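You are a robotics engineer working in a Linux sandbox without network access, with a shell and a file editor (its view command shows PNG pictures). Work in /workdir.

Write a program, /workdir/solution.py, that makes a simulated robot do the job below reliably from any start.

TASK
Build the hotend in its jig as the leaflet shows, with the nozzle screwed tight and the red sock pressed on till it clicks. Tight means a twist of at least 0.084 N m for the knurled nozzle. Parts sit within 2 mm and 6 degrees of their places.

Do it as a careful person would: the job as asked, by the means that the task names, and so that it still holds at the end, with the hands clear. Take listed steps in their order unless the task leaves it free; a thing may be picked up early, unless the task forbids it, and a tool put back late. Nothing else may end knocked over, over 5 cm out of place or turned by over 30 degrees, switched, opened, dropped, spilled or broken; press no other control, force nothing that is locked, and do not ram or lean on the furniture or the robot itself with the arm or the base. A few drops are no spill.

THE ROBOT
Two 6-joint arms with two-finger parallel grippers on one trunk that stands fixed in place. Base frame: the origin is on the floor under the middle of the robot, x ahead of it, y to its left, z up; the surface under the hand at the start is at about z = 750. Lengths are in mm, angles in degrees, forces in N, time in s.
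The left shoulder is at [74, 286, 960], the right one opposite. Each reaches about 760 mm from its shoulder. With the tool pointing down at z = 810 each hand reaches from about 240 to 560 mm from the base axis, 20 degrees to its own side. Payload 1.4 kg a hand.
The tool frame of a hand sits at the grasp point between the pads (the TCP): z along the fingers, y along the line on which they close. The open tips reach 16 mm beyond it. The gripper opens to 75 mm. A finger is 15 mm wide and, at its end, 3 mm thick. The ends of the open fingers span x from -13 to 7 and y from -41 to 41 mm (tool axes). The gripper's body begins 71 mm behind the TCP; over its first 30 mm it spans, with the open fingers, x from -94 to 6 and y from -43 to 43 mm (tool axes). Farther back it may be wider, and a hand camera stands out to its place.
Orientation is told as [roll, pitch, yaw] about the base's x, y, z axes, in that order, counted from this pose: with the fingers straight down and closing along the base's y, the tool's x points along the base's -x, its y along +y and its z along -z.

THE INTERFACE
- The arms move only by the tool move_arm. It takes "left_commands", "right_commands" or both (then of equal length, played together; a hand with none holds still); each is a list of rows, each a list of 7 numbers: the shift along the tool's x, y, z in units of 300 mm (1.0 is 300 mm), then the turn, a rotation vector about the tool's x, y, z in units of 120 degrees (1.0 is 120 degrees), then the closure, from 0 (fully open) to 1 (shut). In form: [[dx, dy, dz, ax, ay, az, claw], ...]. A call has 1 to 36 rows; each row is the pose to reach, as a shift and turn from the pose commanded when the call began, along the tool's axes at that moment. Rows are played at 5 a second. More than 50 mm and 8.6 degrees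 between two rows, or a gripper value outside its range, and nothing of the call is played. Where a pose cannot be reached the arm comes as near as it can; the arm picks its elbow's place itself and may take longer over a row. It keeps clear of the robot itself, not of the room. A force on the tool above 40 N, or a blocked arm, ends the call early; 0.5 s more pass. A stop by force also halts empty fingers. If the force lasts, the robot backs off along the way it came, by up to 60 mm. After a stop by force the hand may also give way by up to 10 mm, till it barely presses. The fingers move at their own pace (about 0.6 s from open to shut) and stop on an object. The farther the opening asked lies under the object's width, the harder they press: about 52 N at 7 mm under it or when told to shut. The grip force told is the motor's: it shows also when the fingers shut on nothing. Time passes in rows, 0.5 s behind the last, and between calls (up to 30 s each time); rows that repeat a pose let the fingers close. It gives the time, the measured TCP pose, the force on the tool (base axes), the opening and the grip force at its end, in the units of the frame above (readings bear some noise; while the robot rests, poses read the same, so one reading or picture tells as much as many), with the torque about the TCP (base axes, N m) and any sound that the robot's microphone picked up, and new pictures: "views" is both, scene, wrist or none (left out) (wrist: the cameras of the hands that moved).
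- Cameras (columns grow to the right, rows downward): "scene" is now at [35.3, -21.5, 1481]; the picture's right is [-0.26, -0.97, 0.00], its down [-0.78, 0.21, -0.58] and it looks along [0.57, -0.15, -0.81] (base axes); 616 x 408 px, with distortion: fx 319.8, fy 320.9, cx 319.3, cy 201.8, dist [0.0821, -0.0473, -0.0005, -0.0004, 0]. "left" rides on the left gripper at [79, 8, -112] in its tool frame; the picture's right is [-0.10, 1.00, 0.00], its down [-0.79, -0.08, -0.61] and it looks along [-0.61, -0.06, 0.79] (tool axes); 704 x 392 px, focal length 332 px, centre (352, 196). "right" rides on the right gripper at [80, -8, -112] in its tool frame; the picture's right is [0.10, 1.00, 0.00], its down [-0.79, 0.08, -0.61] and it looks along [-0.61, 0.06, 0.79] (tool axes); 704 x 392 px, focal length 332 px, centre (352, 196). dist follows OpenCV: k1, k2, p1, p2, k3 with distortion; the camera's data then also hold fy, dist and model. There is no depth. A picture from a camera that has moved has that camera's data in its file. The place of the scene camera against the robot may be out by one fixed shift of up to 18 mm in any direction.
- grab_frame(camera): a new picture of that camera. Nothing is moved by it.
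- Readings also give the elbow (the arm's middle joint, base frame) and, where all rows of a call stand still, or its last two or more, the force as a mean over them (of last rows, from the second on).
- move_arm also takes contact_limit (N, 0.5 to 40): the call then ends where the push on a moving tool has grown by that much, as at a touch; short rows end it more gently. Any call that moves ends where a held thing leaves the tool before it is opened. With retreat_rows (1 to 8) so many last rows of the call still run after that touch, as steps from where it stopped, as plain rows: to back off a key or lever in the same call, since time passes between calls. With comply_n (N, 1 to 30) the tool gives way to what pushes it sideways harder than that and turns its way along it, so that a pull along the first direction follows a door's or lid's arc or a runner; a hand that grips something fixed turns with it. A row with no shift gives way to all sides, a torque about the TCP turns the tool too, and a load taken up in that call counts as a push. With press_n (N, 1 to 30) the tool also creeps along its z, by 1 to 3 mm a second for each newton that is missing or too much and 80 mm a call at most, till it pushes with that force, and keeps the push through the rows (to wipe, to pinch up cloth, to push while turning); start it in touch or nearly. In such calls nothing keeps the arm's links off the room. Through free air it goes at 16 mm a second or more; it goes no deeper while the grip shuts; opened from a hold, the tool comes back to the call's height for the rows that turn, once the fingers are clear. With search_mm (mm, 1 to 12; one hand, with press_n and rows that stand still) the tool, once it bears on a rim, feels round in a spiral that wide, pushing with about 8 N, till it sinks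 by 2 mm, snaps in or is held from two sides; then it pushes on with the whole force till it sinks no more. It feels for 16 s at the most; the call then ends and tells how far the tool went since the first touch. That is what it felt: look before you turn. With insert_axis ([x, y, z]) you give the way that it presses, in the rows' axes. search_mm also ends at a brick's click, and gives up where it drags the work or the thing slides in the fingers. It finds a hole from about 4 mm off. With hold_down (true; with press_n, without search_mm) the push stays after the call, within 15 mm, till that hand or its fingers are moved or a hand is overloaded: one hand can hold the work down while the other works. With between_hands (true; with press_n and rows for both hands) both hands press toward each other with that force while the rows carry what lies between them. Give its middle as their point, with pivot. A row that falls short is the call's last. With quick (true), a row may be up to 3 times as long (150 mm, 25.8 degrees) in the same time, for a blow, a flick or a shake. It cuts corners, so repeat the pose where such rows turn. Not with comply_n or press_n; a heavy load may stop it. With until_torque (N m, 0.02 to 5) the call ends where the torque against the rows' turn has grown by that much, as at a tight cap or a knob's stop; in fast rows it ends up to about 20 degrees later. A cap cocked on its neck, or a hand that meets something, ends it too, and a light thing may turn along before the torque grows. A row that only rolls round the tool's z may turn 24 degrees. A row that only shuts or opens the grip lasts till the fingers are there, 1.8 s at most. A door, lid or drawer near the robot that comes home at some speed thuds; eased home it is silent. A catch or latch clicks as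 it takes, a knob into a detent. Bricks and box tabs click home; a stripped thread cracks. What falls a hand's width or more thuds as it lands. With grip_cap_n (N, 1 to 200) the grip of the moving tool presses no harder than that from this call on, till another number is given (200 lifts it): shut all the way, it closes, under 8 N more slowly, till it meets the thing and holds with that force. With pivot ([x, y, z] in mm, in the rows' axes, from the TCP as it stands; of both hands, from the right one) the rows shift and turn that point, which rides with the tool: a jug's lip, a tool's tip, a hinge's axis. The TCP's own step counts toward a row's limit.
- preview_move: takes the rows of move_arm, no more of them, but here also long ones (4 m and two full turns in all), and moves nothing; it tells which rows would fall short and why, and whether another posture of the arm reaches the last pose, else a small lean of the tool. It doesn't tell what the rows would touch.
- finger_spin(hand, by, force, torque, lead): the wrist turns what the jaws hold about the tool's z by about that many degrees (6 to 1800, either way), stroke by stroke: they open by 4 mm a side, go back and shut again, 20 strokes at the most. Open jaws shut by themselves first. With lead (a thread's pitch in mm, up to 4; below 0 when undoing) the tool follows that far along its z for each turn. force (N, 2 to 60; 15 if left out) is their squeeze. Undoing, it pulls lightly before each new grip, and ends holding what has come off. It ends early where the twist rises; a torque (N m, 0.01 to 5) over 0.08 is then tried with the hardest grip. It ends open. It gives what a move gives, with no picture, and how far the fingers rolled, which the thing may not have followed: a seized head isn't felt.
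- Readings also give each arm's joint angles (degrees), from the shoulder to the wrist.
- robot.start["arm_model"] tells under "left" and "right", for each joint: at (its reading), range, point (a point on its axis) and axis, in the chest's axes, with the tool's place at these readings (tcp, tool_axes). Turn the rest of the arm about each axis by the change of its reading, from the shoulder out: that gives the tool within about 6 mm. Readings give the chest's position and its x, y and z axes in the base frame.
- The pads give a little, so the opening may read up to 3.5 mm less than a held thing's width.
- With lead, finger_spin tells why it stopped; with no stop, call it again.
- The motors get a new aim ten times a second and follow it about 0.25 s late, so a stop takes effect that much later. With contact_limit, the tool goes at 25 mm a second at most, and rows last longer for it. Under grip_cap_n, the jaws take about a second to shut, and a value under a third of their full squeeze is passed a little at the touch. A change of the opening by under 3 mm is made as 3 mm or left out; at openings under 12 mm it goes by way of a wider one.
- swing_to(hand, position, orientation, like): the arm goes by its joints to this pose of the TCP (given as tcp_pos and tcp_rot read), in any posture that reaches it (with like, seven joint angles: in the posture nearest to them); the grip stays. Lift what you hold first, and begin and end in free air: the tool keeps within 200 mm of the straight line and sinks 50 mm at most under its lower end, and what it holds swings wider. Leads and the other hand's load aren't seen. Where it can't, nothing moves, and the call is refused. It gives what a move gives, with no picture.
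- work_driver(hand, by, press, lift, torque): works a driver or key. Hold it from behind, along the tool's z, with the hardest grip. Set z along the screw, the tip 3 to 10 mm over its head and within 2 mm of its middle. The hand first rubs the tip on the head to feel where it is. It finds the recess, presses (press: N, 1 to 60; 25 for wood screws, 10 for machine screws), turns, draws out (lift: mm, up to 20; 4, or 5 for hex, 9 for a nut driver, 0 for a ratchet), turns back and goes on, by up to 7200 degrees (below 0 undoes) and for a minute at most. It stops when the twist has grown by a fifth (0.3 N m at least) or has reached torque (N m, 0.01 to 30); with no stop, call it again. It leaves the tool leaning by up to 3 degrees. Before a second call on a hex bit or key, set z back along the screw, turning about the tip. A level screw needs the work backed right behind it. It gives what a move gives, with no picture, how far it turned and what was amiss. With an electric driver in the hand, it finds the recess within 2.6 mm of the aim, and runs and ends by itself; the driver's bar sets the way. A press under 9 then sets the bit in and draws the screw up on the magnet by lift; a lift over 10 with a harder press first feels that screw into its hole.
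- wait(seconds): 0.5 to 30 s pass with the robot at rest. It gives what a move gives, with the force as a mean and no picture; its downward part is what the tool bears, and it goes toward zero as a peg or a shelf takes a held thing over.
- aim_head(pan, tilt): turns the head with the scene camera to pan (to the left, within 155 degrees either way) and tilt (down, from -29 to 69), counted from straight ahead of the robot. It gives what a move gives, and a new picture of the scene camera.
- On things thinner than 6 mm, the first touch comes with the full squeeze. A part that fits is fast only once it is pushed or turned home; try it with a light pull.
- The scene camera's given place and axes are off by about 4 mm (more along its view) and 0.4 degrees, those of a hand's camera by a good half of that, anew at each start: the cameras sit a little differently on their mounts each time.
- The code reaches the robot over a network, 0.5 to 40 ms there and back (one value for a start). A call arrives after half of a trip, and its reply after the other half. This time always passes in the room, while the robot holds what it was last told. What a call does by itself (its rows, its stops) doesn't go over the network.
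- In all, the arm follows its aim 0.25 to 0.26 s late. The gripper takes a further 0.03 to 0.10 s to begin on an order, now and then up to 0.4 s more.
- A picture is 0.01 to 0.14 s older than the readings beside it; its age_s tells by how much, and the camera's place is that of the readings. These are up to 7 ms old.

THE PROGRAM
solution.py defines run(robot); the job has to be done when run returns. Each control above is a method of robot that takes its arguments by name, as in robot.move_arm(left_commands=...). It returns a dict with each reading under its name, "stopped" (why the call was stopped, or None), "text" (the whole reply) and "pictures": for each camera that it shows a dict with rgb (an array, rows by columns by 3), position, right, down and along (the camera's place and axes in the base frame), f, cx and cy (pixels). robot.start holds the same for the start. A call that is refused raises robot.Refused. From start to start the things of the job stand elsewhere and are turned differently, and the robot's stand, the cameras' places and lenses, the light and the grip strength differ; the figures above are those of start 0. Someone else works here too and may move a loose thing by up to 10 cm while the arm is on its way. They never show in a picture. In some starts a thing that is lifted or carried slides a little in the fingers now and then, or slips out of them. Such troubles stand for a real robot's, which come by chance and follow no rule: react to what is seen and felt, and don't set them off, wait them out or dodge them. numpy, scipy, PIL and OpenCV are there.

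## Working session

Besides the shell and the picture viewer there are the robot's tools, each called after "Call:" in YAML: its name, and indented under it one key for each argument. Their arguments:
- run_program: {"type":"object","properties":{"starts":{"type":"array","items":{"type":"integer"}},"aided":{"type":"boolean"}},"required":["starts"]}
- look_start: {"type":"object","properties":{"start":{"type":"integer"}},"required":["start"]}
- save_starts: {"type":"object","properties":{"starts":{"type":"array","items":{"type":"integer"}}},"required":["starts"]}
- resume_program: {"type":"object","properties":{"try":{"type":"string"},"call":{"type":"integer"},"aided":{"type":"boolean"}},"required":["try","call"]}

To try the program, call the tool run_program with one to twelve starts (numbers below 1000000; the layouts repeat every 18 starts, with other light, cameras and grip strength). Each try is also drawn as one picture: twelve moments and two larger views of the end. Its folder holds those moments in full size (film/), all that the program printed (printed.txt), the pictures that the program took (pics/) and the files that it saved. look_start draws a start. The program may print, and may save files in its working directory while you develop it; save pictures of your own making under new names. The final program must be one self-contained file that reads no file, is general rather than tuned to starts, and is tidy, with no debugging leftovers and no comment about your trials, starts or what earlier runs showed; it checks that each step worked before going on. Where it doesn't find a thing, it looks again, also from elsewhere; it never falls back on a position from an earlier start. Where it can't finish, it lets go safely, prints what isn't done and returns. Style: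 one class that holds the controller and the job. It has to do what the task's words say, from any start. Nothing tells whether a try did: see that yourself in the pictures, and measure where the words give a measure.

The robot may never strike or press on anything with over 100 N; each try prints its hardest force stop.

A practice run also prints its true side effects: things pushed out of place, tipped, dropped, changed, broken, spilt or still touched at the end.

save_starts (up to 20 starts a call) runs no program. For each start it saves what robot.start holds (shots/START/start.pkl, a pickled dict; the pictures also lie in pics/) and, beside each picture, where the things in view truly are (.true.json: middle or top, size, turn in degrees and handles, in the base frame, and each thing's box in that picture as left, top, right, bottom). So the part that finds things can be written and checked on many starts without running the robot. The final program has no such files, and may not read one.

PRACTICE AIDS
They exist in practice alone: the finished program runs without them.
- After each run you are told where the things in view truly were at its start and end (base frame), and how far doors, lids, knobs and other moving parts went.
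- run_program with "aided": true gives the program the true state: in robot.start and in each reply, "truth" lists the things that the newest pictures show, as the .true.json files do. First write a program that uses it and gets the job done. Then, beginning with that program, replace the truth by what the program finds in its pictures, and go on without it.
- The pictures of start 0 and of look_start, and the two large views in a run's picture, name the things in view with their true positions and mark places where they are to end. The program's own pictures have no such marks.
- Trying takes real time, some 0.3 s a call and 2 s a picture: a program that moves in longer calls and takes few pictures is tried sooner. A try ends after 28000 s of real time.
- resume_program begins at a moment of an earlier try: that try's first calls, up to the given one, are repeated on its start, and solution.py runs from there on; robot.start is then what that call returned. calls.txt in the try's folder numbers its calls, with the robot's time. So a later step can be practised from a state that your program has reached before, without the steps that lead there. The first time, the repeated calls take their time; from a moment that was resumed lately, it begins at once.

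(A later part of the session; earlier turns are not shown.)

```bash
cd /workdir; wc -l src/*.py; cat src/a_geo.py src/b_shapes.py src/c_arm.py
```

```text
  112 src/a_geo.py
   64 src/b_shapes.py
   70 src/c_arm.py
  141 src/d_sight.py
  166 src/e_belief.py
   97 src/e_search.py
  108 src/f_plan.py
  643 src/g_job.py
 1401 total
import cv2
import numpy as np
from scipy.spatial.transform import Rotation

X, Y, Z = np.eye(3)


def turn(axis, degrees):
    return Rotation.from_rotvec(np.asarray(axis, float) * np.radians(degrees)).as_matrix()


def rotvec(rotation):
    return Rotation.from_matrix(rotation).as_rotvec()


def frame(position=(0, 0, 0), rotation=np.eye(3)):
    pose = np.eye(4)
    pose[:3, :3], pose[:3, 3] = rotation, position
    return pose


def inverse(pose):
    return frame(-pose[:3, :3].T @ pose[:3, 3], pose[:3, :3].T)


def apply(pose, points):
    return np.asarray(points) @ pose[:3, :3].T + pose[:3, 3]


def shifted(pose, shift):
    return frame(pose[:3, 3] + shift, pose[:3, :3])


def nudged(pose, step):
    """The pose shifted by step[:3] and turned about its own origin by step[3:] (radians), in outer axes."""
    return frame(pose[:3, 3] + step[:3], Rotation.from_rotvec(step[3:]).as_matrix() @ pose[:3, :3])


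def offset(pose, other):
    """The step that nudges `other` into `pose`."""
    return np.r_[pose[:3, 3] - other[:3, 3], rotvec(pose[:3, :3] @ other[:3, :3].T)]


def unit(vectors):
    vectors = np.asarray(vectors, float)
    return vectors / np.maximum(np.linalg.norm(vectors, axis=-1, keepdims=True), 1e-9)


def circle(radius, z, y=0.0, count=24):
    angles = (np.arange(count) + 0.5) * 2 * np.pi / count
    radius = radius * 1.005
    return np.c_[radius * np.cos(angles), y + radius * np.sin(angles), np.full(count, z)]


def oblong(length, width, z, y=0.0, corner=0.0):
    if not corner:
        return np.array([[a * length / 2, y + b * width / 2, z] for a, b in ((1, 1), (-1, 1), (-1, -1), (1, -1))])
    angles = np.radians([0, 30, 60, 90])
    centres = oblong(length - 2 * corner, width - 2 * corner, z, y)
    return np.array([centre + corner * np.array([np.cos(a + k * np.pi / 2), np.sin(a + k * np.pi / 2), 0])
                     for k, centre in enumerate(centres) for a in angles])


def capped(*loops):
    """The loops of a solid: those given, with both ends closed."""
    return [np.broadcast_to(loops[0].mean(0), loops[0].shape), *loops, np.broadcast_to(loops[-1].mean(0), loops[0].shape)]


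def slab(length, width, low, high, y=0.0, corner=0.0):
    return capped(oblong(length, width, low, y, corner), oblong(length, width, high, y, corner))


def lathe(*profile, y=0.0, count=24):
    return [circle(radius, z, y, count) for radius, z in profile]


class Shape:
    """A body made of skins, each a (material, loops) pair with quadrangles between its successive loops."""

    def __init__(self, *skins):
        self.skins, triangles, materials, edges, normals = skins, [], [], [], []
        for material, loops in skins:
            here = np.array(loops, float)
            ahead = np.roll(here, -1, 1)
            a, b, c, d = here[:-1], ahead[:-1], ahead[1:], here[1:]
            normal = unit(np.cross(c - a, d - b))
            both = np.concatenate([np.stack([a, b, c], 2), np.stack([a, c, d], 2)]).reshape(-1, 3, 3)
            both = both[np.linalg.norm(np.cross(both[:, 1] - both[:, 0], both[:, 2] - both[:, 0]), axis=1) > 1e-6]
            triangles.append(both)
            materials += [material] * len(both)
            before = np.concatenate([-normal[:1], normal])
            after = np.concatenate([normal, -normal[-1:]])
            edges += [np.stack([here, ahead], 2), np.stack([a, d], 2)]
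            normals += [np.stack([before, after], 2), np.stack([np.roll(normal, 1, 1), normal], 2)]
        self.triangles, self.materials = np.concatenate(triangles), np.array(materials)
        edges, normals = (np.concatenate([part.reshape(-1, 2, 3) for part in parts]) for parts in (edges, normals))
        bend = (normals[:, 0] * normals[:, 1]).sum(1)
        real = (np.linalg.norm(edges[:, 1] - edges[:, 0], axis=1) > 1e-6) & (bend < 0.9999)
        self.edges, self.normals, self.sharp = edges[real], normals[real], bend[real] < 0.8
        self.corners = np.unique(self.triangles.reshape(-1, 3).round(2), axis=0)


def cast(triangles, rays):
    """Depth and index of the first triangle (camera frame) met by each ray (x, y, 1)."""
    a, b, c = triangles.transpose(1, 0, 2)
    sides = np.stack([np.cross(b, c), np.cross(c, a), np.cross(a, b)])
    volume = (a * sides[0]).sum(1)
    sides = (sides / np.where(np.abs(volume) < 1e-9, 1e-9, volume)[:, None]).transpose(0, 2, 1)
    u, v, w = np.float32(rays) @ np.float32(sides)
    nearness = (u + v + w) * (np.minimum(np.minimum(u, v), w) >= 0)
    index = nearness.argmax(1)
    return 1 / np.maximum(nearness[np.arange(len(rays)), index], 1e-6), index
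from a_geo import *

METAL, GREY, BLACK, TEAL, WHITE, COPPER, BRASS, RED, BLUE, PLAIN = range(10)


def moved(loops, x, y=0.0):
    return [loop + [x, y, 0] for loop in loops]


def on_edge(loops):
    return [loop[:, [0, 2, 1]] for loop in loops]


def tube(outer, inner, low, high):
    return lathe((outer, low), (outer, high), (inner, high), (inner, low))


def cut_wall(height, gap, front, back, half=18.5, radius=12.5, centre=16.7):
    """A wall of the shroud, with its round opening that is cut through to the top."""
    start = np.arcsin(gap / 2 / radius)
    inner = [(radius * np.sin(a), centre + radius * np.cos(a)) for a in np.linspace(start, 2 * np.pi - start, 17)]
    inner = [(gap / 2, height), *inner, (-gap / 2, height)]
    outer = [(half, height)] * 4 + [(half, 0)] * 5 + [(0, 0)] + [(-half, 0)] * 5 + [(-half, height)] * 4
    return capped(*[np.array([[x, front, z], [u, front, w], [u, back, w], [x, back, z]])
                    for (x, z), (u, w) in zip(inner, outer)])


def fingers(width):
    cuts = ((16, 5.6, -7.2, 2.6, 0.1), (-10.7, 5.65, -29.8, 7.37, 0.83), (-42, 6.1, -58.7, 20, 3), (-62, 6.1, -90, 27, 3))
    return Shape(*[(PLAIN, capped(*[np.array([[edge, side * width / 2, z], [back, side * (width / 2 + inner), z],
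                                              [back, side * (width / 2 + inner + 2), z],
                                              [edge, side * (width / 2 + outer), z]])
                                    for z, edge, back, outer, inner in cuts])) for side in (1, -1)],
                 (PLAIN, moved(slab(100, 104, -80, -62), -44)))


# Each shape stands on z = 0, the way up that it has in the hotend, with the fan's side toward -y.
SHAPES = {
    'jig': Shape(
        (GREY, slab(90, 70, 1.3, 15.5)), (GREY, slab(30, 5, 30, 45, 27.3)), (PLAIN, slab(58, 8.7, 15, 15.6, -27.3)),
        (GREY, [oblong(length, width, z, 7.8, corner) for length, width, z, corner in (
            (50.2, 44.2, 15.5, 2.5), (50.2, 44.2, 30.7, 2.5), (36.8, 31.5, 30.7, 0.3), (36.8, 31.5, 28, 0.3), (1, 1, 28, 0.3))]),
        (BLACK, lathe((8, 28.05), (0, 28.05), y=7.8))),
    'tray': Shape(
        (BLUE, [oblong(319.4 - 2 * inset, 95.6 - 2 * inset, z, 0, 7 - inset) for inset, z in (
            (0, 0.8), (0, 8.4), (0.3, 9.1), (0.9, 9.6), (1.6, 9.6), (2.2, 9.1), (2.5, 8.4), (2.5, 4))] + [oblong(1, 1, 4, 0, 0.3)]),
        (PLAIN, moved(tube(11, 8.1, 4, 16.2), 125)), (PLAIN, moved(tube(9.1, 6.5, 4, 8.2), -80, 18)),
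        (PLAIN, moved(tube(6.2, 3.5, 4, 26), -108, -18)),
        (PLAIN, moved([oblong(36.6, 16.2, 4), oblong(36.6, 16.2, 10.3), oblong(31.7, 11.4, 10.3), oblong(31.7, 11.4, 4)], 5))),
    'cooler': Shape(
        (METAL, lathe((0, 0), (6.5, 0), (6.5, 12.6))), (METAL, slab(36, 30, 12.6, 15, 0, 1.75)),
        *[(METAL, slab(28, 22, 42.5 - 3.62 * k, 44.6 - 3.62 * k, 0, 1.75)) for k in range(8)], (PLAIN, slab(22, 16, 15, 43.6)),
        (METAL, lathe((5.7, 44.6), (5.7, 47.6), (2.8, 47.6))), (PLAIN, lathe((2.8, 47.6), (2.8, 44.7), (0, 44.7)))),
    'shroud': Shape(
        (TEAL, cut_wall(26.8, 14.5, 17.9, 21)), (TEAL, cut_wall(26.8, 14.5, -7.6, -4.3)), (TEAL, cut_wall(22.8, 21.7, -21, -17.8)),
        *[(TEAL, moved(slab(4.2, 22.2, 0, 26.8, 6.8), 16.4 * side)) for side in (1, -1)],
        *[(TEAL, moved(slab(3.2, 10.2, 0, 22.8, -12.7), 16.9 * side)) for side in (1, -1)], (TEAL, slab(30.6, 10.2, 0, 2.8, -12.7))),
    'fan': Shape((BLACK, on_edge(slab(30, 30, -5, 5, 15, 3))), (METAL, on_edge(lathe((5.8, -5.1), (0, -5.1), y=15)))),
    'ring': Shape((WHITE, lathe((5.9, 0), (9, 0), (9, 9.9), (5.9, 9.9))), (PLAIN, lathe((5.9, 9.9), (5.9, 0)))),
    'core': Shape((COPPER, lathe((3.6, 0), (5.5, 0), (5.5, 4), (10, 4), (10, 15.7), (3.6, 15.7))), (PLAIN, lathe((3.6, 15.7), (3.6, 0)))),
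    'nozzle': Shape((METAL, lathe((0, 0), (2.6, 0), (2.6, 30.1))),
                    (BRASS, lathe((2.6, 30.1), (6.45, 30.1), (6.45, 38.5), (2.9, 38.5), (2.9, 40.6), (0.5, 44), (0, 44)))),
    'sock': Shape((RED, lathe((10.2, 0), (13, 0), (13, 21.8), (4, 21.8))), (PLAIN, lathe((4, 21.8), (4, 19), (10.2, 19), (10.2, 0)))),
}
from a_geo import *

DOWN = np.diag([-1.0, 1.0, -1.0])
SIDES = {'left': -1, 'right': 1}
JOINT_RANGE = np.radians([[-148, -88, 23, -88, 2, -118], [173, 118, 175, 88, 178, 118]])
SHOULDER_OUT, UPPER_ARM, FOREARM, WRIST_DROP = 20.0, 264.0, np.array([245.0, 0.0, 60.0]), 74.0
TCP_FROM_WRIST = np.array([44.0, 0.0, 166.0])
LINK_WEIGHTS = np.array([12.8, 9.8, 4.4, 3.9, 7.8])
# How far a joint stays behind its command when it moves up and down, and the slack behind its sensor.
LAG_UP, LAG_DOWN = np.radians([[0.27, 0.6, 0.5, 0.3, 0.33, 0.4], [0.27, 0.9, 0.52, 0.42, 0.35, 0.38]])
STIFFNESS = np.array([80, 80, 80, 10, 10, 10])
FLEX = np.array([0, 0, 0, 0.08, 0.08, 0])
SLACK = np.radians([0.12, 0, 0, 0, 0.03, 0.06])


def spins(axis, angles):
    """Rotation matrices about one axis, for angles of any shape (radians)."""
    cross = np.cross(np.eye(3), axis)
    angles = np.asarray(angles)[..., None, None]
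    return np.eye(3) + np.sin(angles) * cross + (1 - np.cos(angles)) * (cross @ cross)


def links(hand, joints):
    """The tool's pose, and a point on and the direction of each joint's axis, against the arm's stand."""
    side = SIDES[hand]
    heading = spins(Z, side * joints[0])
    upper, fore, wrist = heading @ spins(Y, np.cumsum(joints[1:4]) - np.radians([0, 90, 180]))
    tool = wrist @ spins(X, -side * (joints[4] - np.pi / 2)) @ spins(Z, -side * joints[5]) @ DOWN
    points = np.cumsum([0 * X, heading @ X * SHOULDER_OUT, upper @ Z * UPPER_ARM, fore @ FOREARM,
                        -wrist @ Z * WRIST_DROP, 0 * X], 0)
    axes = np.array([side * Z, *[heading @ Y] * 3, -side * wrist @ X, side * tool @ Z])
    return frame(points[5] + tool @ TCP_FROM_WRIST, tool), points, axes


def solve(hand, poses):
    """Joint angles for tool poses against the arm's stand; the elbow comes out straight for those too far off."""
    wrist = poses[..., :3, 3] - poses[..., :3, :3] @ TCP_FROM_WRIST
    heading = np.arctan2(wrist[..., 1], wrist[..., 0])
    rest = spins(Z, -heading) @ poses[..., :3, :3] @ DOWN
    lean = np.arctan2(rest[..., 0, 2], rest[..., 2, 2])
    roll = -np.arcsin(np.clip(rest[..., 1, 2], -1, 1))
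    twist = np.arctan2(rest[..., 1, 0], rest[..., 1, 1])
    out = np.hypot(wrist[..., 0], wrist[..., 1]) - SHOULDER_OUT + WRIST_DROP * np.sin(lean)
    up = wrist[..., 2] + WRIST_DROP * np.cos(lean)
    length = np.linalg.norm(FOREARM)
    bend = np.arccos(np.clip((out ** 2 + up ** 2 - UPPER_ARM ** 2 - length ** 2) / (2 * UPPER_ARM * length), -1, 1))
    shoulder = np.arctan2(out, up) - np.arctan2(length * np.sin(bend), UPPER_ARM + length * np.cos(bend))
    elbow = bend + np.arctan2(FOREARM[2], FOREARM[0])
    side = SIDES[hand]
    return np.stack([side * heading, shoulder, elbow, lean + np.pi - shoulder - elbow, np.pi / 2 - side * roll,
                     -side * twist], -1)


def leeway(joints):
    """Degrees left to the nearest end of a joint's range."""
    return np.degrees(np.minimum(joints - JOINT_RANGE[0], JOINT_RANGE[1] - joints).min(-1))


def gravity_load(hand, joints):
    """The torque (N m) with which the arm's weight loads each joint."""
    tool, points, axes = links(hand, joints)
    centres = np.r_[(points[1:4] + points[2:5]) / 2, points[5:], [apply(tool, [-44, 0, -100])]]
    levers = np.einsum('jmk,jk->jm', np.cross(centres - points[:, None], -Z), axes) / 1000
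    return np.triu(levers, -1) @ LINK_WEIGHTS


def give(hand, joints, point, force):
    """How far the joints' aims must lie beyond their places for a point (against the stand) to push with a force."""
    _, points, axes = links(hand, joints)
    return np.cross(axes, point - points) @ force / 1000 / STIFFNESS
```

```bash
cd /workdir; cat src/d_sight.py src/e_belief.py
```

```text
from b_shapes import *
from numpy.lib.stride_tricks import sliding_window_view

PAD = 48
# Per material: mean and spread of log(R/G), log(B/G) and log brightness, against the bench top.
COLOURS = {
    METAL: ((-0.05, 0.19, -0.1), (0.08, 0.1, 0.7)), GREY: ((-0.06, 0.2, -0.55), (0.07, 0.08, 0.5)),
    BLACK: ((-0.05, 0.2, -1.5), (0.15, 0.22, 0.45)), TEAL: ((-1.1, 0.17, -0.7), (0.42, 0.15, 0.8)),
    WHITE: ((-0.04, 0.21, 0.5), (0.08, 0.1, 0.35)), COPPER: ((0.6, -0.3, -0.7), (0.22, 0.25, 0.9)),
    BRASS: ((0.3, -0.75, -0.8), (0.17, 0.33, 1.0)), RED: ((1.3, 0.22, -0.5), (0.4, 0.18, 0.7)),
    BLUE: ((-0.42, 0.85, -0.4), (0.2, 0.25, 0.6)),
}


class View:
    """A picture of a hand camera, prepared for matching shapes to it. Poses here are in the camera's frame."""

    def __init__(self, picture, white):
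        self.rgb = picture['rgb'].astype(np.float32)
        self.focal, self.centre = picture['f'], np.array([picture['cx'], picture['cy']]) - 0.5
        self.size = np.array(self.rgb.shape[1::-1])
        self.tones = np.sqrt(self.rgb * np.float32(110 / white) + 25) * 20
        smooth = cv2.GaussianBlur(self.tones, (0, 0), 0.7)
        across, down = cv2.Sobel(smooth, -1, 1, 0) / 8, cv2.Sobel(smooth, -1, 0, 1) / 8
        xx, xy, yy = (np.einsum('ijk,ijk->ij', a, b) for a, b in ((across, across), (across, down), (down, down)))
        maps = [(xx - yy) / (xx + yy + 50), 2 * xy / (xx + yy + 50)]
        logs = np.log((cv2.GaussianBlur(self.rgb, (0, 0), 0.7) / white).astype(np.float32) + 0.08)
        self.colour = logs @ np.float32([[1, 0, 1 / 3], [-1, -1, 1 / 3], [0, 1, 1 / 3]])
        for material in range(PLAIN):
            mean, spread = np.float32(COLOURS[material])
            distance = np.square((self.colour - mean) / spread) @ np.ones(3, np.float32)
            maps.append(1 / (1 + np.square(distance / 5)))
        self.maps = np.pad(np.array(maps), ((0, 0), (PAD, PAD), (PAD, PAD)))

    def project(self, points):
        return points[..., :2] / np.maximum(points[..., 2:], 1) * self.focal + self.centre

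    def rays(self, pixels):
        return np.c_[(pixels - self.centre) / self.focal, np.ones(len(pixels))]

    def outline(self, shape, pose, others, count=320):
        """Points on the shape's visible edges, the edges' directions, the materials on either side, and the
        share of the edges that is neither hidden by other shapes nor outside the picture."""
        edges, normals = apply(pose, shape.edges), shape.normals @ pose[:3, :3].T
        facing = (normals * edges[:, :1]).sum(2)
        drawn = np.flatnonzero((shape.sharp | (facing.prod(1) < 0)) & (edges[..., 2].min(1) > 20))
        ends = self.project(edges[drawn])
        lengths = np.linalg.norm(ends[:, 1] - ends[:, 0], axis=1)
        spacing = max(1.5, lengths.sum() / (2 * count))
        places = np.arange(spacing / 2, lengths.sum(), spacing)
        k = np.searchsorted(np.cumsum(lengths), places)
        along = shape.edges[drawn[k], 1] - shape.edges[drawn[k], 0]
        points = shape.edges[drawn[k], 1] - along * ((np.cumsum(lengths)[k] - places) / lengths[k])[:, None]
        seen = apply(pose, points)
        pixels, across = self.project(seen), unit(ends[k, 1] - ends[k, 0])[:, ::-1] * [1, -1]
        triangles = apply(pose, shape.triangles)
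        depth, hit = (a.reshape(2, -1) for a in cast(triangles, self.rays(np.r_[pixels + across * 0.05, pixels - across * 0.05])))
        planes = unit(np.cross(triangles[:, 1] - triangles[:, 0], triangles[:, 2] - triangles[:, 0]))[hit]
        sides = np.where(depth < 1e5, shape.materials[hit], -1)
        good = (depth.min(0) > seen[:, 2] - 0.3) & ((np.abs(depth[0] - depth[1]) > 0.8) | (sides[0] != sides[1])
                                                    | (np.abs((planes[0] * planes[1]).sum(1)) < 0.85))
        total = max(good.sum(), 1)
        good &= ((pixels > 3) & (pixels < self.size - 4)).all(1)
        for other, where in others:
            corners = self.project(apply(where, other.corners))
            near = np.flatnonzero(good & ((pixels > corners.min(0)) & (pixels < corners.max(0))).all(1))
            if len(near):
                good[near] = cast(apply(where, other.triangles), self.rays(pixels[near]))[0] > seen[near, 2] - 1
        return points[good], unit(along[good]), sides.T[good], good.sum() / total

    def trace(self, outline, pose):
        """Where an outline's points lie in the camera frame and in the picture, and the edges' normals there."""
        seen = apply(pose, outline[0])
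        pixels = self.project(seen)
        return seen, pixels, unit(self.project(seen + outline[1] @ pose[:3, :3].T * 0.1) - pixels)[:, ::-1] * [1, -1]

    def template(self, outline, pose):
        """Map index, pixel and weight of all that should be seen of an outline: edges and colours beside them."""
        _, pixels, across = self.trace(outline, pose)
        sides, count = outline[2], len(pixels)
        own = np.where(sides < 0, sides[:, ::-1], sides)
        weight = np.where(own == PLAIN, 0, np.where(sides < 0, -0.5, 0.5))
        return (np.r_[np.zeros(count, int), np.ones(count, int), 2 + own.T.ravel() % PLAIN],
                np.r_[pixels, pixels, pixels + 1.8 * across, pixels - 1.8 * across],
                np.r_[across[:, 0] ** 2 - across[:, 1] ** 2, 2 * across.prod(1), weight.T.ravel()] / count)

    def slide(self, outline, pose, reach):
        """The best match when the pose is slid across the picture by up to `reach` pixels."""
        index, pixels, weight = self.template(outline, pose)
        reach = int(np.clip(reach, 1, PAD))
        corner = np.clip(np.round(pixels).astype(int) + PAD - reach, 0, self.size + 2 * (PAD - reach) - 1)
        windows = sliding_window_view(self.maps, (2 * reach + 1,) * 2, (1, 2))[index, corner[:, 1], corner[:, 0]]
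        scores = np.tensordot(weight.astype(np.float32), windows, 1)
        shift = np.array(np.unravel_index(scores.argmax(), scores.shape))[::-1] - reach
        middle = pixels.mean(0)
        before, after = unit(self.rays(np.array([middle, middle + shift])))
        return scores.max(), Rotation.from_rotvec(np.cross(before, after)).as_matrix()

    def sample(self, index, pixels):
        """The values of maps at pixels."""
        cells = np.clip(np.round(pixels).astype(int) + PAD, 0, self.size + 2 * PAD - 1)
        return self.maps[index, cells[..., 1], cells[..., 0]]

    def nearest_edges(self, pixels, across, sides, spread):
        """Distance along the normals to the likeliest edge, and how clear that edge is (0 to 1). On a silhouette,
        an edge at which the shape's colour ends is the likelier."""
        steps = np.arange(-int(2 * spread) - 3, int(2 * spread) + 3.1, 0.5)
        lines = pixels[:, None] + steps[:, None] * across[:, None]
        profile = sum(cv2.remap(self.tones, np.float32(lines + aside * across[:, None, ::-1] * [1, -1]), None,
                                cv2.INTER_CUBIC, borderMode=cv2.BORDER_REPLICATE) for aside in (-1, 0, 1)) / 3
        slope = np.linalg.norm(profile[:, 2:] - profile[:, :-2], axis=2)
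        before, here, after = slope[:, :-2], slope[:, 1:-1], slope[:, 2:]
        places = steps[2:-2] + 0.5 * np.clip((after - before) / np.maximum(2 * (2 * here - before - after), 1e-6), -0.5, 0.5)
        clear = (here >= before) * (here > after) * here ** 2 / (here ** 2 + 10 ** 2)
        own = sides.max(1)
        colour = np.pad(self.sample(2 + own[:, None] % PLAIN, lines), ((0, 0), (1, 1)), 'edge')
        inward = ((sides[:, 1] < 0) * 1.0 - (sides[:, 0] < 0)) * (own != PLAIN)
        ending = np.maximum((colour[:, 6:] - colour[:, :-6]) * inward[:, None], 0)
        pick = np.arange(len(pixels)), (clear * (1 + 4 * ending) * np.exp(-0.5 * (places / spread) ** 2)).argmax(1)
        return places[pick], clear[pick]

    def misfit(self, outline, pose, spread):
        """How an outline's points move across their edges as the pose is nudged, how far they lie from the
        picture's edges, and how clear those are."""
        seen, pixels, across = self.trace(outline, pose)
        slope = np.c_[across, -(across * seen[:, :2] / seen[:, 2:]).sum(1)] * self.focal / seen[:, 2:]
        return np.c_[slope, np.cross(seen - pose[:3, 3], slope)], *self.nearest_edges(pixels, across, outline[2], spread)


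def refine(sights, pose, expected, certainty, spreads):
    """Draw a pose onto the edges in one or more (view, outline) pairs. Also gives the edges' evidence as normal
    equations for a further nudge, and the share of the outlines that was met."""
    for spread in spreads:
        jacobian, distance, clear = map(np.concatenate, zip(*[view.misfit(outline, pose, spread) for view, outline in sights]))
        miss, pull = distance, certainty @ offset(expected, pose)
        for _ in range(3):
            weighted = jacobian.T * (clear / (1 + (miss / (0.8 * spread)) ** 2) ** 2 * 0.4 / spread ** 2)
            step = np.linalg.solve(weighted @ jacobian + certainty, weighted @ distance + pull)
            miss = distance - jacobian @ step
        pose = nudged(pose, step)
    return pose, weighted @ jacobian, weighted @ miss, np.mean(clear * np.exp(-0.5 * (miss / 0.6) ** 2))
from c_arm import *
from d_sight import *
from collections import namedtuple
from scipy.linalg import block_diag

DEGREE = np.pi / 180
# How well a shape fits (about 1 where it is there), the share of it in sight, its pose and the information on that.
Fit = namedtuple('Fit', 'score share seen evidence')


def spread(x, y, z, roll, pitch, yaw, axes=np.eye(3)):
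    """Covariance of a pose, from standard deviations (mm, degrees) along and about the given axes."""
    root = block_diag(axes, axes * DEGREE) * [x, y, z, roll, pitch, yaw]
    return root @ root.T


def about(pivot, covariance):
    """The covariance of a pose, from that of a point which rides with it at `pivot` from its origin."""
    lever = np.eye(6)
    lever[:3, 3:] = np.cross(np.eye(3), pivot)
    return lever @ covariance @ lever.T


class Belief:
    """A Kalman filter over the arms' errors and the poses of things. A thing's pose is held against its
    parent: the room (None), a hand or another thing."""

    def __init__(self, stands):
        self.values, self.parents, self.covariance = {}, {}, np.zeros((0, 0))
        self.joints, self.slack, self.flex = {}, dict.fromkeys(stands, np.zeros(6)), dict.fromkeys(stands, np.zeros(6))
        for hand, stand in stands.items():
            self.put((hand, 'stand'), stand, spread(2, 2, 1.5, 0.35, 0.35, 0))
            self.put((hand, 'offset'), np.zeros(6), np.diag(np.radians([0.7, 1.2, 1.2, 2, 2, 2]) ** 2))
            self.put((hand, 'sag'), np.radians([0, 0, -0.1, 1, 0.5, 0]), np.diag(np.radians([0, 0.15, 0.15, 0.5, 1, 0]) ** 2))

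    def slot(self, key):
        return 6 * list(self.values).index(key) + np.arange(6)

    def put(self, key, value, covariance, parent=None):
        if key not in self.values:
            self.covariance = np.pad(self.covariance, (0, 6))
        self.values[key], self.parents[key] = value, parent
        self.covariance[self.slot(key)] = self.covariance[:, self.slot(key)] = 0
        self.loosen(key, covariance)

    def loosen(self, key, covariance):
        self.covariance[np.ix_(self.slot(key), self.slot(key))] += covariance

    def arm_read(self, hand, joints):
        """Note new joint readings. The play in the joints is forgotten as far as they have moved."""
        key, full = (hand, 'play'), np.radians([0.05, 0.08, 0.08, 0.22, 0.22, 0.2]) ** 2
        if key not in self.values:
            self.put(key, np.zeros(6), np.diag(full))
        else:
            keep = np.exp(-np.abs(joints - self.joints[hand]) / (3 * DEGREE))
            self.values[key] = self.values[key] * keep
            self.covariance[self.slot(key)] *= keep[:, None]
            self.covariance[:, self.slot(key)] *= keep
            self.loosen(key, np.diag(full * (1 - keep ** 2)))
            self.slack[hand] = np.clip(self.slack[hand] + self.joints[hand] - joints, -SLACK, SLACK)
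        self.joints[hand] = joints

    def joint_error(self, hand, joints, values):
        return values[hand, 'offset'] + values[hand, 'play'] + values[hand, 'sag'] * gravity_load(hand, joints)

    def joints_for(self, hand, poses):
        """The joint readings (slack aside) at which the tool would truly be at these poses."""
        joints = solve(hand, inverse(self.values[hand, 'stand']) @ poses)
        return joints - self.joint_error(hand, joints if joints.ndim == 1 else self.joints[hand], self.values)

    def pose(self, key, values=None):
        """Where a hand's tool, a camera or a thing truly is."""
        values = values or self.values
        if key is None:
            return np.eye(4)
        if key in SIDES:
            joints = self.joints[key] + self.slack[key] + self.flex[key] + self.joint_error(key, self.joints[key], values)
            return values[key, 'stand'] @ links(key, joints)[0]
        return self.pose(self.parents[key], values) @ values[key]

    def chain(self, key):
        if key in SIDES:
            return [(key, error) for error in ('stand', 'offset', 'sag', 'play')]
        return [] if key is None else [key] + self.chain(self.parents[key])

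    def relative(self, key, base):
        """A pose against another, its Jacobian and its covariance."""
        def pose(values):
            return inverse(self.pose(base, values)) @ self.pose(key, values)

        here, jacobian = pose(self.values), np.zeros((6, len(self.covariance)))
        for entry in set(self.chain(key)) ^ set(self.chain(base)):
            for column, step in zip(self.slot(entry), np.eye(6) * 1e-4):
                jacobian[:, column] = offset(pose({**self.values, entry: self.stepped(entry, step)}), here) / 1e-4
        return here, jacobian, jacobian @ self.covariance @ jacobian.T

    def stepped(self, key, step):
        value = self.values[key]
        return nudged(value, step) if value.ndim == 2 else value + step

    def learn(self, key, base, measured, evidence):
        """Take in a measurement of one pose against another, with its information matrix."""
        first, total = dict(self.values), np.zeros(len(self.covariance))
        for _ in range(2):
            here, jacobian, covariance = self.relative(key, base)
            gain = self.covariance @ jacobian.T @ np.linalg.solve(np.eye(6) + evidence @ covariance, evidence)
            total = gain @ (offset(measured, here) + jacobian @ total)
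            self.values = first
            self.values = {entry: self.stepped(entry, total[self.slot(entry)]) for entry in first}
        self.covariance = self.covariance - gain @ jacobian @ self.covariance
        self.covariance = (self.covariance + self.covariance.T) / 2


def match(view, shape, par, expected, covariance, others, tries=24):
    """The best fit of a shape near its expected pose, by its edges and colours, scored against `par`."""
    outline, unseen = view.outline(shape, expected, others), Fit(0.0, 0.0, expected, np.zeros((6, 6)))
    if len(outline[0]) < 20 or outline[3] < 0.25:
        return unseen
    centre = apply(expected, shape.corners.mean(0))
    sideways = np.linalg.svd(centre[None])[2][1:]
    lever = np.c_[sideways, np.cross(centre - expected[:3, 3], sideways)]
    lateral = lever @ covariance @ lever.T
    reach = 3 * np.sqrt(np.linalg.eigvalsh(lateral)[-1]) * view.focal / centre[2] + 2
    rest = covariance - covariance @ lever.T @ np.linalg.solve(lateral + np.eye(2) * 1e-3, lever @ covariance)
    sizes, axes = np.linalg.eigh(rest)
    steps = np.random.default_rng(0).normal(size=(tries, 6)) * np.sqrt(np.abs(sizes)) @ axes.T * 1.3
    guesses = []
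    for step in [np.zeros(6), *steps]:
        pose = nudged(expected, step)
        score, shift = view.slide(outline, pose, reach)
        guesses.append((score, frame(rotation=shift) @ pose))
    certainty, fits = np.linalg.inv(covariance + spread(*[0.05] * 6)), []
    blur = np.std([view.project(apply(nudged(expected, step), outline[0])) for step in steps], 0).mean()
    for rank, (_, pose) in enumerate(sorted(guesses, key=lambda guess: -guess[0])[:4]):
        for coarse in [(), (blur, blur, blur * 0.7, blur * 0.5, 2)][:1 + (blur > 2.5 and rank < 2)]:
            drawn, _, _, met = refine([(view, outline)], pose, expected, certainty, (*coarse, 2, 1.5, 1, 1))
            away = offset(drawn, expected)
            fits.append((met - 0.003 * away @ certainty @ away, drawn))
    pose = max(fits, key=lambda fit: fit[0])[1]
    outline = view.outline(shape, pose, others)
    if len(outline[0]) < 20:
        return unseen
    pose, evidence, pull, met = refine([(view, outline)], pose, expected, certainty, (1, 0.8, 0.7, 0.7))
    evidence = evidence + np.linalg.inv(spread(*[100] * 6))
    measured = nudged(pose, np.linalg.solve(evidence, pull))
    ray = np.linalg.svd(centre[None])[2].T
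    depth = 0.1 * centre[2] ** 2 / view.focal / np.ptp(shape.corners, axis=0).max() + 0.001 * centre[2]
    evidence = np.linalg.inv(np.linalg.inv(evidence) + spread(depth, 0.1, 0.1, 0.15, 0.3, 0.3, ray))
    return Fit((met + view.slide(outline, pose, 1)[0]) / 2 / par, outline[3], measured, evidence)


def match_fingers(views, expected, covariance):
    """The tool's pose against its camera and the information on it, from the fingers' silhouettes."""
    sights = []
    for view in views:
        points, along, sides, _ = view.outline(view.fingers, expected, [], 400)
        rim = (sides.min(1) < 0) & (points[:, 2] > -38)
        sights.append((view, (points[rim], along[rim], sides[rim])))
    certainty, fits = np.linalg.inv(covariance), []
    for depth in np.arange(-12, 12.1, 1.5):
        for view, outline in sights:
            pose = shifted(expected, Z * depth)
            pose = frame(rotation=view.slide(outline, pose, 12)[1]) @ pose
            fits.append(refine(sights, pose, expected, certainty, (2, 1.5, 1, 0.7, 0.7)))
    pose, evidence, pull, _ = max(fits, key=lambda fit: fit[3])
    return nudged(pose, np.linalg.solve(evidence, pull)), np.linalg.inv(np.linalg.inv(evidence) + spread(*[0.15] * 6))
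```

```bash
cd /workdir; cat src/e_search.py src/f_plan.py; cat t_feat.py
```

```text
from e_belief import *

BENCH = 750.0
AREA = np.stack(np.meshgrid(np.arange(200, 680, 2.5), np.arange(-520, 440, 2.5), [BENCH]), -1)[:, :, 0]
# material: what marks a thing out, at `centre`, over about `radius`. par: how well its shape usually matches.
# rests, props: the turns about x and y in which it can lie on a flat top, and on a rim or in a holder.
Looks = namedtuple('Looks', 'material centre radius par rests props')
LOOKS = {
    'tray': Looks(BLUE, (0, 0, 5), 45, 0.9, [(0, 0)], []),
    'jig': Looks(GREY, (0, 0, 18), 38, 0.97, [(0, 0)], []),
    'shroud': Looks(TEAL, (0, 0, 13), 19, 0.92, [(0, 0), (90, 0), (-90, 0), (180, 0), (0, 90), (0, -90)], []),
    'sock': Looks(RED, (0, 0, 11), 13, 0.95, [(0, 0), (0, 90), (0, 180)], []),
    'core': Looks(COPPER, (0, 0, 9), 9, 0.92, [(0, 0), (0, 90), (0, 180)], [(0, 25)]),
    'cooler': Looks(METAL, (0, 0, 28), 17, 1.0, [(0, 0), (97.5, 0), (0, 97.5)], []),
    'fan': Looks(BLACK, (0, 0, 15), 13, 0.88, [(0, 0), (90, 0), (-90, 0)], []),
    'ring': Looks(WHITE, (0, 0, 5), 9, 1.0, [(0, 0), (0, 90)], []),
    'nozzle': Looks(BRASS, (0, 0, 35), 6, 0.78, [(0, 82.5)], [(0, 0), (0, 98)]),
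}
# The trays' and jigs' tops on which a part may lie: half length, half width and height.
FLOORS = {'tray': (158, 46, 4), 'jig': (45, 35, 15.5)}
ROUND = ('ring', 'core', 'nozzle', 'sock')
FAIR, SURE = 0.75, 0.9


def upright(position, yaw=0.0):
    return frame(position, turn(Z, yaw))


def resting(name, rest, step):
    """The poses, `step` degrees apart, in which a thing lies that way with its centre over the origin."""
    rotation = turn(X, rest[0]) @ turn(Y, rest[1])
    low = 0 if name in FLOORS else (SHAPES[name].corners @ rotation[2]).min()
    pose = frame(-np.r_[rotation[:2] @ LOOKS[name].centre, low], rotation)
    yaws = np.arange(-180, 0, step) if name == 'tray' else np.arange(0, 360, step)
    return [upright(0 * Z, yaw) @ pose for yaw in (yaws[:1] if name in ROUND and rest[1] % 180 == 0 else yaws)]


def rest_spread(name, pose, across, yaw):
    """The covariance of a thing that is taken to rest at a pose."""
    rise, tilt = (0.2, 0.1) if name in FLOORS else (2.5, 7) if name == 'nozzle' else (1.5, 4)
    return about(pose[:3, :3] @ LOOKS[name].centre, spread(across, across, rise, tilt, tilt, yaw))


def patches(view, name, others, allowed):
    """The allowed places of the bench at which a thing's colour stands out most, the best first."""
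    looks, maps = LOOKS[name], view.maps[:, PAD:-PAD, PAD:-PAD]
    colour = np.sqrt(maps[2 + looks.material]) * (np.hypot(maps[0], maps[1]) if looks.material == METAL else 1)
    for shape, pose in others:
        for triangle in view.project(apply(pose, shape.triangles)):
            cv2.fillConvexPoly(colour, np.int32(triangle), 0)
    places = AREA + Z * looks.centre[2] * (0.3 if name == 'nozzle' else 1)
    seen = apply(view.room, places)
    flat = cv2.remap(colour, np.float32(view.project(seen)), None, cv2.INTER_LINEAR)
    inner, outer = (cv2.GaussianBlur(flat, (0, 0), share * looks.radius / 2.5) for share in (0.55, 1.6))
    strength = (inner - 0.8 * outer) * allowed * (np.linalg.norm(seen, axis=2) < 280 + 8 * looks.radius)
    found = []
    while strength.max() > max([0.05] + [0.3 * peak for peak, _ in found]) and len(found) < 6:
        found.append((strength.max(), places.reshape(-1, 3)[strength.argmax()]))
        strength[np.linalg.norm(places - found[-1][1], axis=2) < 1.3 * looks.radius + 4] = 0
    return [place for _, place in found]


def search(view, name, shape, places, others, floor):
    """Fits of a thing lying in any of its ways about some places, each with the resting pose that it began from.
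    `floor` tells the height of a place."""
    looks, eye, guesses = LOOKS[name], inverse(view.room)[:3, 3], []

    def lying(pose, through):
        spot = eye + (through - eye) * (floor(through) + apply(pose, looks.centre)[2] - eye[2]) / (through - eye)[2]
        return shifted(pose, [*spot[:2], floor(spot)])

    for place in places:
        reach = (0.5 * looks.radius + 5) * view.focal / apply(view.room, place)[2] * (2.5 if name == 'tray' else 1)
        for rest in looks.rests + looks.props:
            tried = []
            for pose in resting(name, rest, 5 if name == 'tray' else 15):
                expected = view.room @ lying(pose, place)
                outline = view.outline(shape, expected, others, 100)
                if outline[3] > 0.4 and len(outline[0]) > 20:
                    score, shift = view.slide(outline, expected, reach)
                    tried.append((score, lying(pose, apply(inverse(view.room), shift @ apply(expected, looks.centre)))))
            guesses += sorted(tried, key=lambda guess: -guess[0])[:3]
    fits, axes = [], block_diag(*[view.room[:3, :3]] * 2)
    for _, pose in sorted(guesses, key=lambda guess: -guess[0])[:8]:
        expected = view.room @ pose
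        covariance = axes @ rest_spread(name, pose, 2, 6) @ axes.T + about((view.room - expected)[:3, 3], view.doubt)
        fit = match(view, shape, looks.par, expected, covariance, others, 12)
        fits.append((fit._replace(score=fit.score * min(1, 0.6 + 0.6 * fit.share)), pose))
    return fits


def hub_contrast(view, seen):
    """How much paler than its frame the fan's hub is on the side that faces the camera."""
    face = 5 * np.sign(inverse(seen)[1, 3])
    rings = np.array(on_edge([circle(radius, face, 15) for radius in (2, 3.5, 11, 14)]))
    brightness = cv2.remap(view.colour[..., 2], np.float32(view.project(apply(seen, rings))), None, cv2.INTER_LINEAR)
    return np.median(brightness[:2]) - np.median(brightness[2:])
from e_search import *

OPENING = 75.0
# support, seat: the part it sits on and where. entry, short, proud: how far above the seat it first meets a rim, is
# let go and comes to rest. ways: equal ways round. grips: closing direction, width and point on the part.
# bites: how far the fingertips reach past that point. squeeze: the grip force.
Part = namedtuple('Part', 'support seat entry short proud ways grips bites squeeze')
PARTS = {
    'cooler': Part('jig', (0, 7.9, 15.5), 12, 0, 0, 2, [(0, 22, (0, 0, 38)), (90, 28, (0, 0, 38))], (7, 4), 25),
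    'shroud': Part('cooler', (0, -7.05, 15.4), 32, 0, 0, 1, [(a, 37, (0, 3, 20)) for a in (90, 270)], (8, 4), 20),
    'fan': Part('shroud', (0, -12.7, 2.7), 26, 9, 0, 1,
                [(a, w, (0, 0, 24)) for a, w in ((0, 10), (90, 30), (180, 10), (270, 30))], (5, 3), 15),
    'ring': Part('cooler', (0, 0, 44.5), 3.5, 0, 0, 36, [(0, 18, (0, 0, 6))], (3.5, 2), 20),
    'core': Part('ring', (0, 0, 6), 4, 0, 0, 36, [(0, 20, (0, 0, 10.5))], (5, 3), 25),
    'nozzle': Part('core', (0, 0, -14.3), 30.1, 10, 6, 36, [(0, 12.6, (0, 0, 34.5))], (3.5, 2), 40),
    'sock': Part('core', (0, 0, 5.8), 19, 5, 1, 36, [(0, 26, (0, 0, 15))], (7, 4), 10),
}
Grasp = namedtuple('Grasp', 'pose width gap cost')


def hand_pose(position, yaw=0.0, pitch=0.0):
    """A tool pose: fingers down, leaned by `pitch` about the closing line, then turned about the vertical."""
    return frame(position, turn(Z, yaw) @ turn(Y, pitch) @ DOWN)


def finger_points(width):
    heights = np.array([16, 12, 7, 1, -5, -11, -20, -30, -42, -52])
    back, thick = (np.interp(-heights, [-16, 11, 42, 62], sizes) for sizes in ([-7.5, -30, -62, -90], [2.9, 7.6, 20.4, 27]))
    return np.concatenate([np.c_[6.2 + (back - 6.2) * share, side * (width / 2 + thick * out), heights] for side in (1, -1)
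                           for share, out in ((0, 0), (0, 1), (0.33, 0.7), (0.67, 0.4), (1, 0.2))])


def lattice(*sides):
    return np.stack(np.meshgrid(*sides), -1).reshape(-1, len(sides))


BODY = np.r_[lattice(np.linspace(-94, 6, 5), np.linspace(-45, 45, 5), [-64, -100]),
             lattice([20, 45], [0], [-118]), lattice([72, 100], [-22, 0, 22], [-108, -142])]


def grasps_of(name):
    part, corners, grasps = PARTS[name], SHAPES[name].corners, []
    for direction, width, point in part.grips:
        for pitch in range(-160, 161, 5):
            for rank, bite in enumerate(part.bites):
                pose = hand_pose(point, direction, pitch) @ frame([2, 0, bite - 16])
                x, y, z = apply(inverse(pose), corners).T
                if not ((np.abs(y) > width / 2 + 1) & (z < 18) & (x < 6.5) & (x > 0.9 * z - 23)).any():
                    grasps += [Grasp(pose, width, gap, 0.5 * rank + cost) for gap, cost in ((12, 0), (6, 0.7))]
    return grasps


def ways_round(name, pose):
    """The poses in which a part looks the same as in this one."""
    ways = PARTS[name].ways
    return np.array([pose @ upright(0 * Z, yaw) for yaw in np.arange(ways) * 360 / ways])


def stages_of(name, terrain):
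    """Poses on the free bench before the tray in which a part can be put down, each with a price for its risk."""
    spots = lattice(np.arange(260, np.clip(terrain.tray[0] - 105, 300, 370), 30), np.arange(-200, 201, 40), [BENCH])
    rings = circle(1, 0)[None] * np.array([0, 15, 30, 45])[:, None, None]
    blocked = np.array([terrain.above(spot + rings, 3).min() < -1 for spot in spots])
    spots = [spots[(np.linalg.norm(spots[:, :2] - [330, y], axis=1) + 1000 * blocked).argmin()] for y in (-50, 50)]
    return [(shifted(pose, spot), 3 if k else 0) for spot in spots
            for k, rest in enumerate(LOOKS[name].rests[:3]) for pose in resting(name, rest, 20)]


class Terrain:
    """What the hand has to keep clear of: the known things as a height map, and the gear behind them as a wall."""
    CORNER, SIZE, MARGINS = np.array([100, -600]), (1200, 700), (0, 1, 3, 7)

    def __init__(self, poses, without):
        self.tray, self.jig = (poses.get(name, frame(X * 400))[:3, 3] for name in FLOORS)
        heights = np.full(self.SIZE, BENCH, np.float32)
        heights[:, int(self.tray[0] + 70 - self.CORNER[0]):] = BENCH + 5
        triangles = [triangle for name, pose in poses.items() if name not in without
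                     for triangle in apply(pose, SHAPES[name].triangles)]
        for triangle in sorted(triangles, key=lambda triangle: triangle[:, 2].max()):
            cv2.fillConvexPoly(heights, np.int32((triangle[:, :2] - self.CORNER) * 8), float(triangle[:, 2].max()), shift=3)
        self.heights = [cv2.dilate(heights, cv2.getStructuringElement(cv2.MORPH_ELLIPSE, (2 * m + 1,) * 2)) for m in self.MARGINS]

    def above(self, points, level=0):
        """How far points lie above the map, as widened by the margin of that level."""
        cells = np.clip((points[..., :2] - self.CORNER + 0.5).astype(int), 0, np.array(self.SIZE[::-1]) - 1)
        return points[..., 2] - self.heights[level][cells[..., 1], cells[..., 0]]

    def before_wall(self, points):
        lean = np.maximum(points[..., 2] - BENCH - 55, 0) * 0.45
        wall = np.where(np.abs(points[..., 1] - self.jig[1]) < 100, max(self.tray[0], self.jig[0]), self.tray[0]) + 62
        wall = wall + np.where(np.abs(points[..., 1] - self.tray[1]) < 110, np.minimum(lean, 35), lean)
        return np.where(points[..., 2] < BENCH + 30, 30, wall - points[..., 0])

    def cost(self, hand, poses, joints, widths):
        """A price for holding the tool at each of these poses; about 10 and more where it would touch."""
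        def placed(points):
            return points @ poses[:, :3, :3].transpose(0, 2, 1) + poses[:, None, :3, 3]

        shut = finger_points(0)
        tips = placed(shut + (finger_points(1) - shut) * widths[:, None, None])
        wrist = spins(Z, SIDES[hand] * joints[:, 0]) @ spins(Y, joints[:, 1:4].sum(1) - np.pi)
        motor = placed(-TCP_FROM_WRIST[None]) + lattice([-30, 105], [-30, 30], [-33, 45]) @ wrist.transpose(0, 2, 1)
        body = np.concatenate([placed(BODY), motor], 1)
        cost = 0
        for level, (weight, need) in enumerate(((4, 0.3), (1, 0.8), (0.4, 1.3))):
            cost = cost + weight * np.clip(need - self.above(tips, level).min(1), 0, 4)
        lowest, nearest = self.above(body, 3).min(1), self.before_wall(np.concatenate([body, tips], 1)).min(1)
        return cost + (np.maximum(12 - lowest, 0) / 4) ** 2 + (np.maximum(15 - nearest, 0) / 10) ** 2
from dv import *
def job(r,s):
    L=looks(r,s); truth={}
    for l in L: truth={**l['truth'],**truth}
    out=[]; V=[l for l in L if l['n']>(15 if int(r)>=28 else 4)]
    if int(r)>=28: V=V[::2]
    b=None; tt=upright([*truth['tray']['centre'][:2],750],truth['tray']['yaw'])
    for l in V:
        v=view(l); h=v.hand
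        if b is None:
            b=Belief({k:frame([60,-300*SIDES[k],959.8]) for k in SIDES}); 
            for k in SIDES: b.values[k,'stand']=L[0]['belief'].values[k,'stand']; b.arm_read(k,l['belief'].joints[k]); b.put((k,'camera'),L[-1]['belief'].values[k,'camera'],spread(.3,.3,.5,.15,.15,.15),k)
            for n in FLOORS: b.put(n,upright([*truth[n]['centre'][:2],750],truth[n]['yaw']),spread(1,1,.2,.1,.1,1))
        b.arm_read(h,l['belief'].joints[h]); H=[(v.fingers,b.relative(h,v.camera)[0])]; ok=0
        for n in FLOORS:
            E,_,C=b.relative(n,v.camera); f=match(v,SHAPES[n],LOOKS[n].par,E,C,H,60)
            if f.score>.78: b.learn(n,v.camera,f.seen,f.evidence); ok+=1
        if not ok: print(r,s,l['n'],'no fixture'); continue
        v.room,_,v.doubt=b.relative(None,v.camera); tr=b.pose('tray'); T=tr@inverse(tt)
        for name in LOOKS:
            if name not in truth: continue
            t=truth[name]; c=apply(T,t['centre']); O=H+[(SHAPES[n],v.room@b.pose(n)) for n in FLOORS if n!=name and name!='tray']
            fl=lambda p:750+(0 if name in FLOORS else max([0]+[z[2] for n,z in FLOORS.items() if (np.abs(apply(inverse(b.pose(n)),p)[:2])<z[:2]).all()]))
            P=patches(v,name,H,np.interp(AREA[...,0]-tr[0,3]-55,[0,30,80,85],[1,.6,.5,0])); cs=apply(v.room,c); u=v.project(cs)
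            near=[np.linalg.norm(v.project(apply(v.room,p))-u)*cs[2]/332<LOOKS[name].radius+(80 if name=='tray' else 18 if name=='nozzle' else 4) for p in P]
            for group in ([p for p,x in zip(P,near) if x],[p for p,x in zip(P,near) if not x][:4]):
                F=sorted(search(v,name,SHAPES[name],group,O,fl),key=lambda x:-x[0].score)
                for f,rest in F[:5]:
                    W=inverse(T)@inverse(v.room)@f.seen; mid=apply(f.seen,Z*SHAPES[name].corners[:,2].max()/2)
                    d=np.linalg.norm(v.project(mid)-u)*cs[2]/332; tilt=np.degrees(np.arccos(np.clip(W[2,2],-1,1)))-t['tilt']; m=180 if name in('cooler','fan') else 360
                    yaw=0 if name in ROUND or t['tilt']>30 else (np.degrees(np.arctan2(W[1,0],W[0,0]))-t['yaw']+m/2)%m-m/2
                    out.append(dict(r=r,s=s,n=l['n'],name=name,fit=f,rest=rest,d=d,tilt=tilt,yaw=yaw,O=[(k,P_) for k,(_,P_) in zip(['f']+[n for n in FLOORS if n!=name and name!='tray'],O)],x=apply(W,LOOKS[name].centre)[0]-tt[0,3]))
            out.append(dict(r=r,s=s,n=l['n'],name=name,fit=None,inview=bool(((u>15)&(u<v.size-15)).all()),dist=np.linalg.norm(cs),proposed=any(near)))
    pickle.dump(out,open(f'v/feat_{r}_{s}.pkl','wb'))
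if __name__=='__main__':
    for d in sorted(glob.glob('runs/00[78]_start*')+glob.glob('runs/028_start*'))[int(sys.argv[1])::2]:
        t=time.time(); job(d[5:8],d.split('start')[1]); print(d,int(time.time()-t),flush=True)
```

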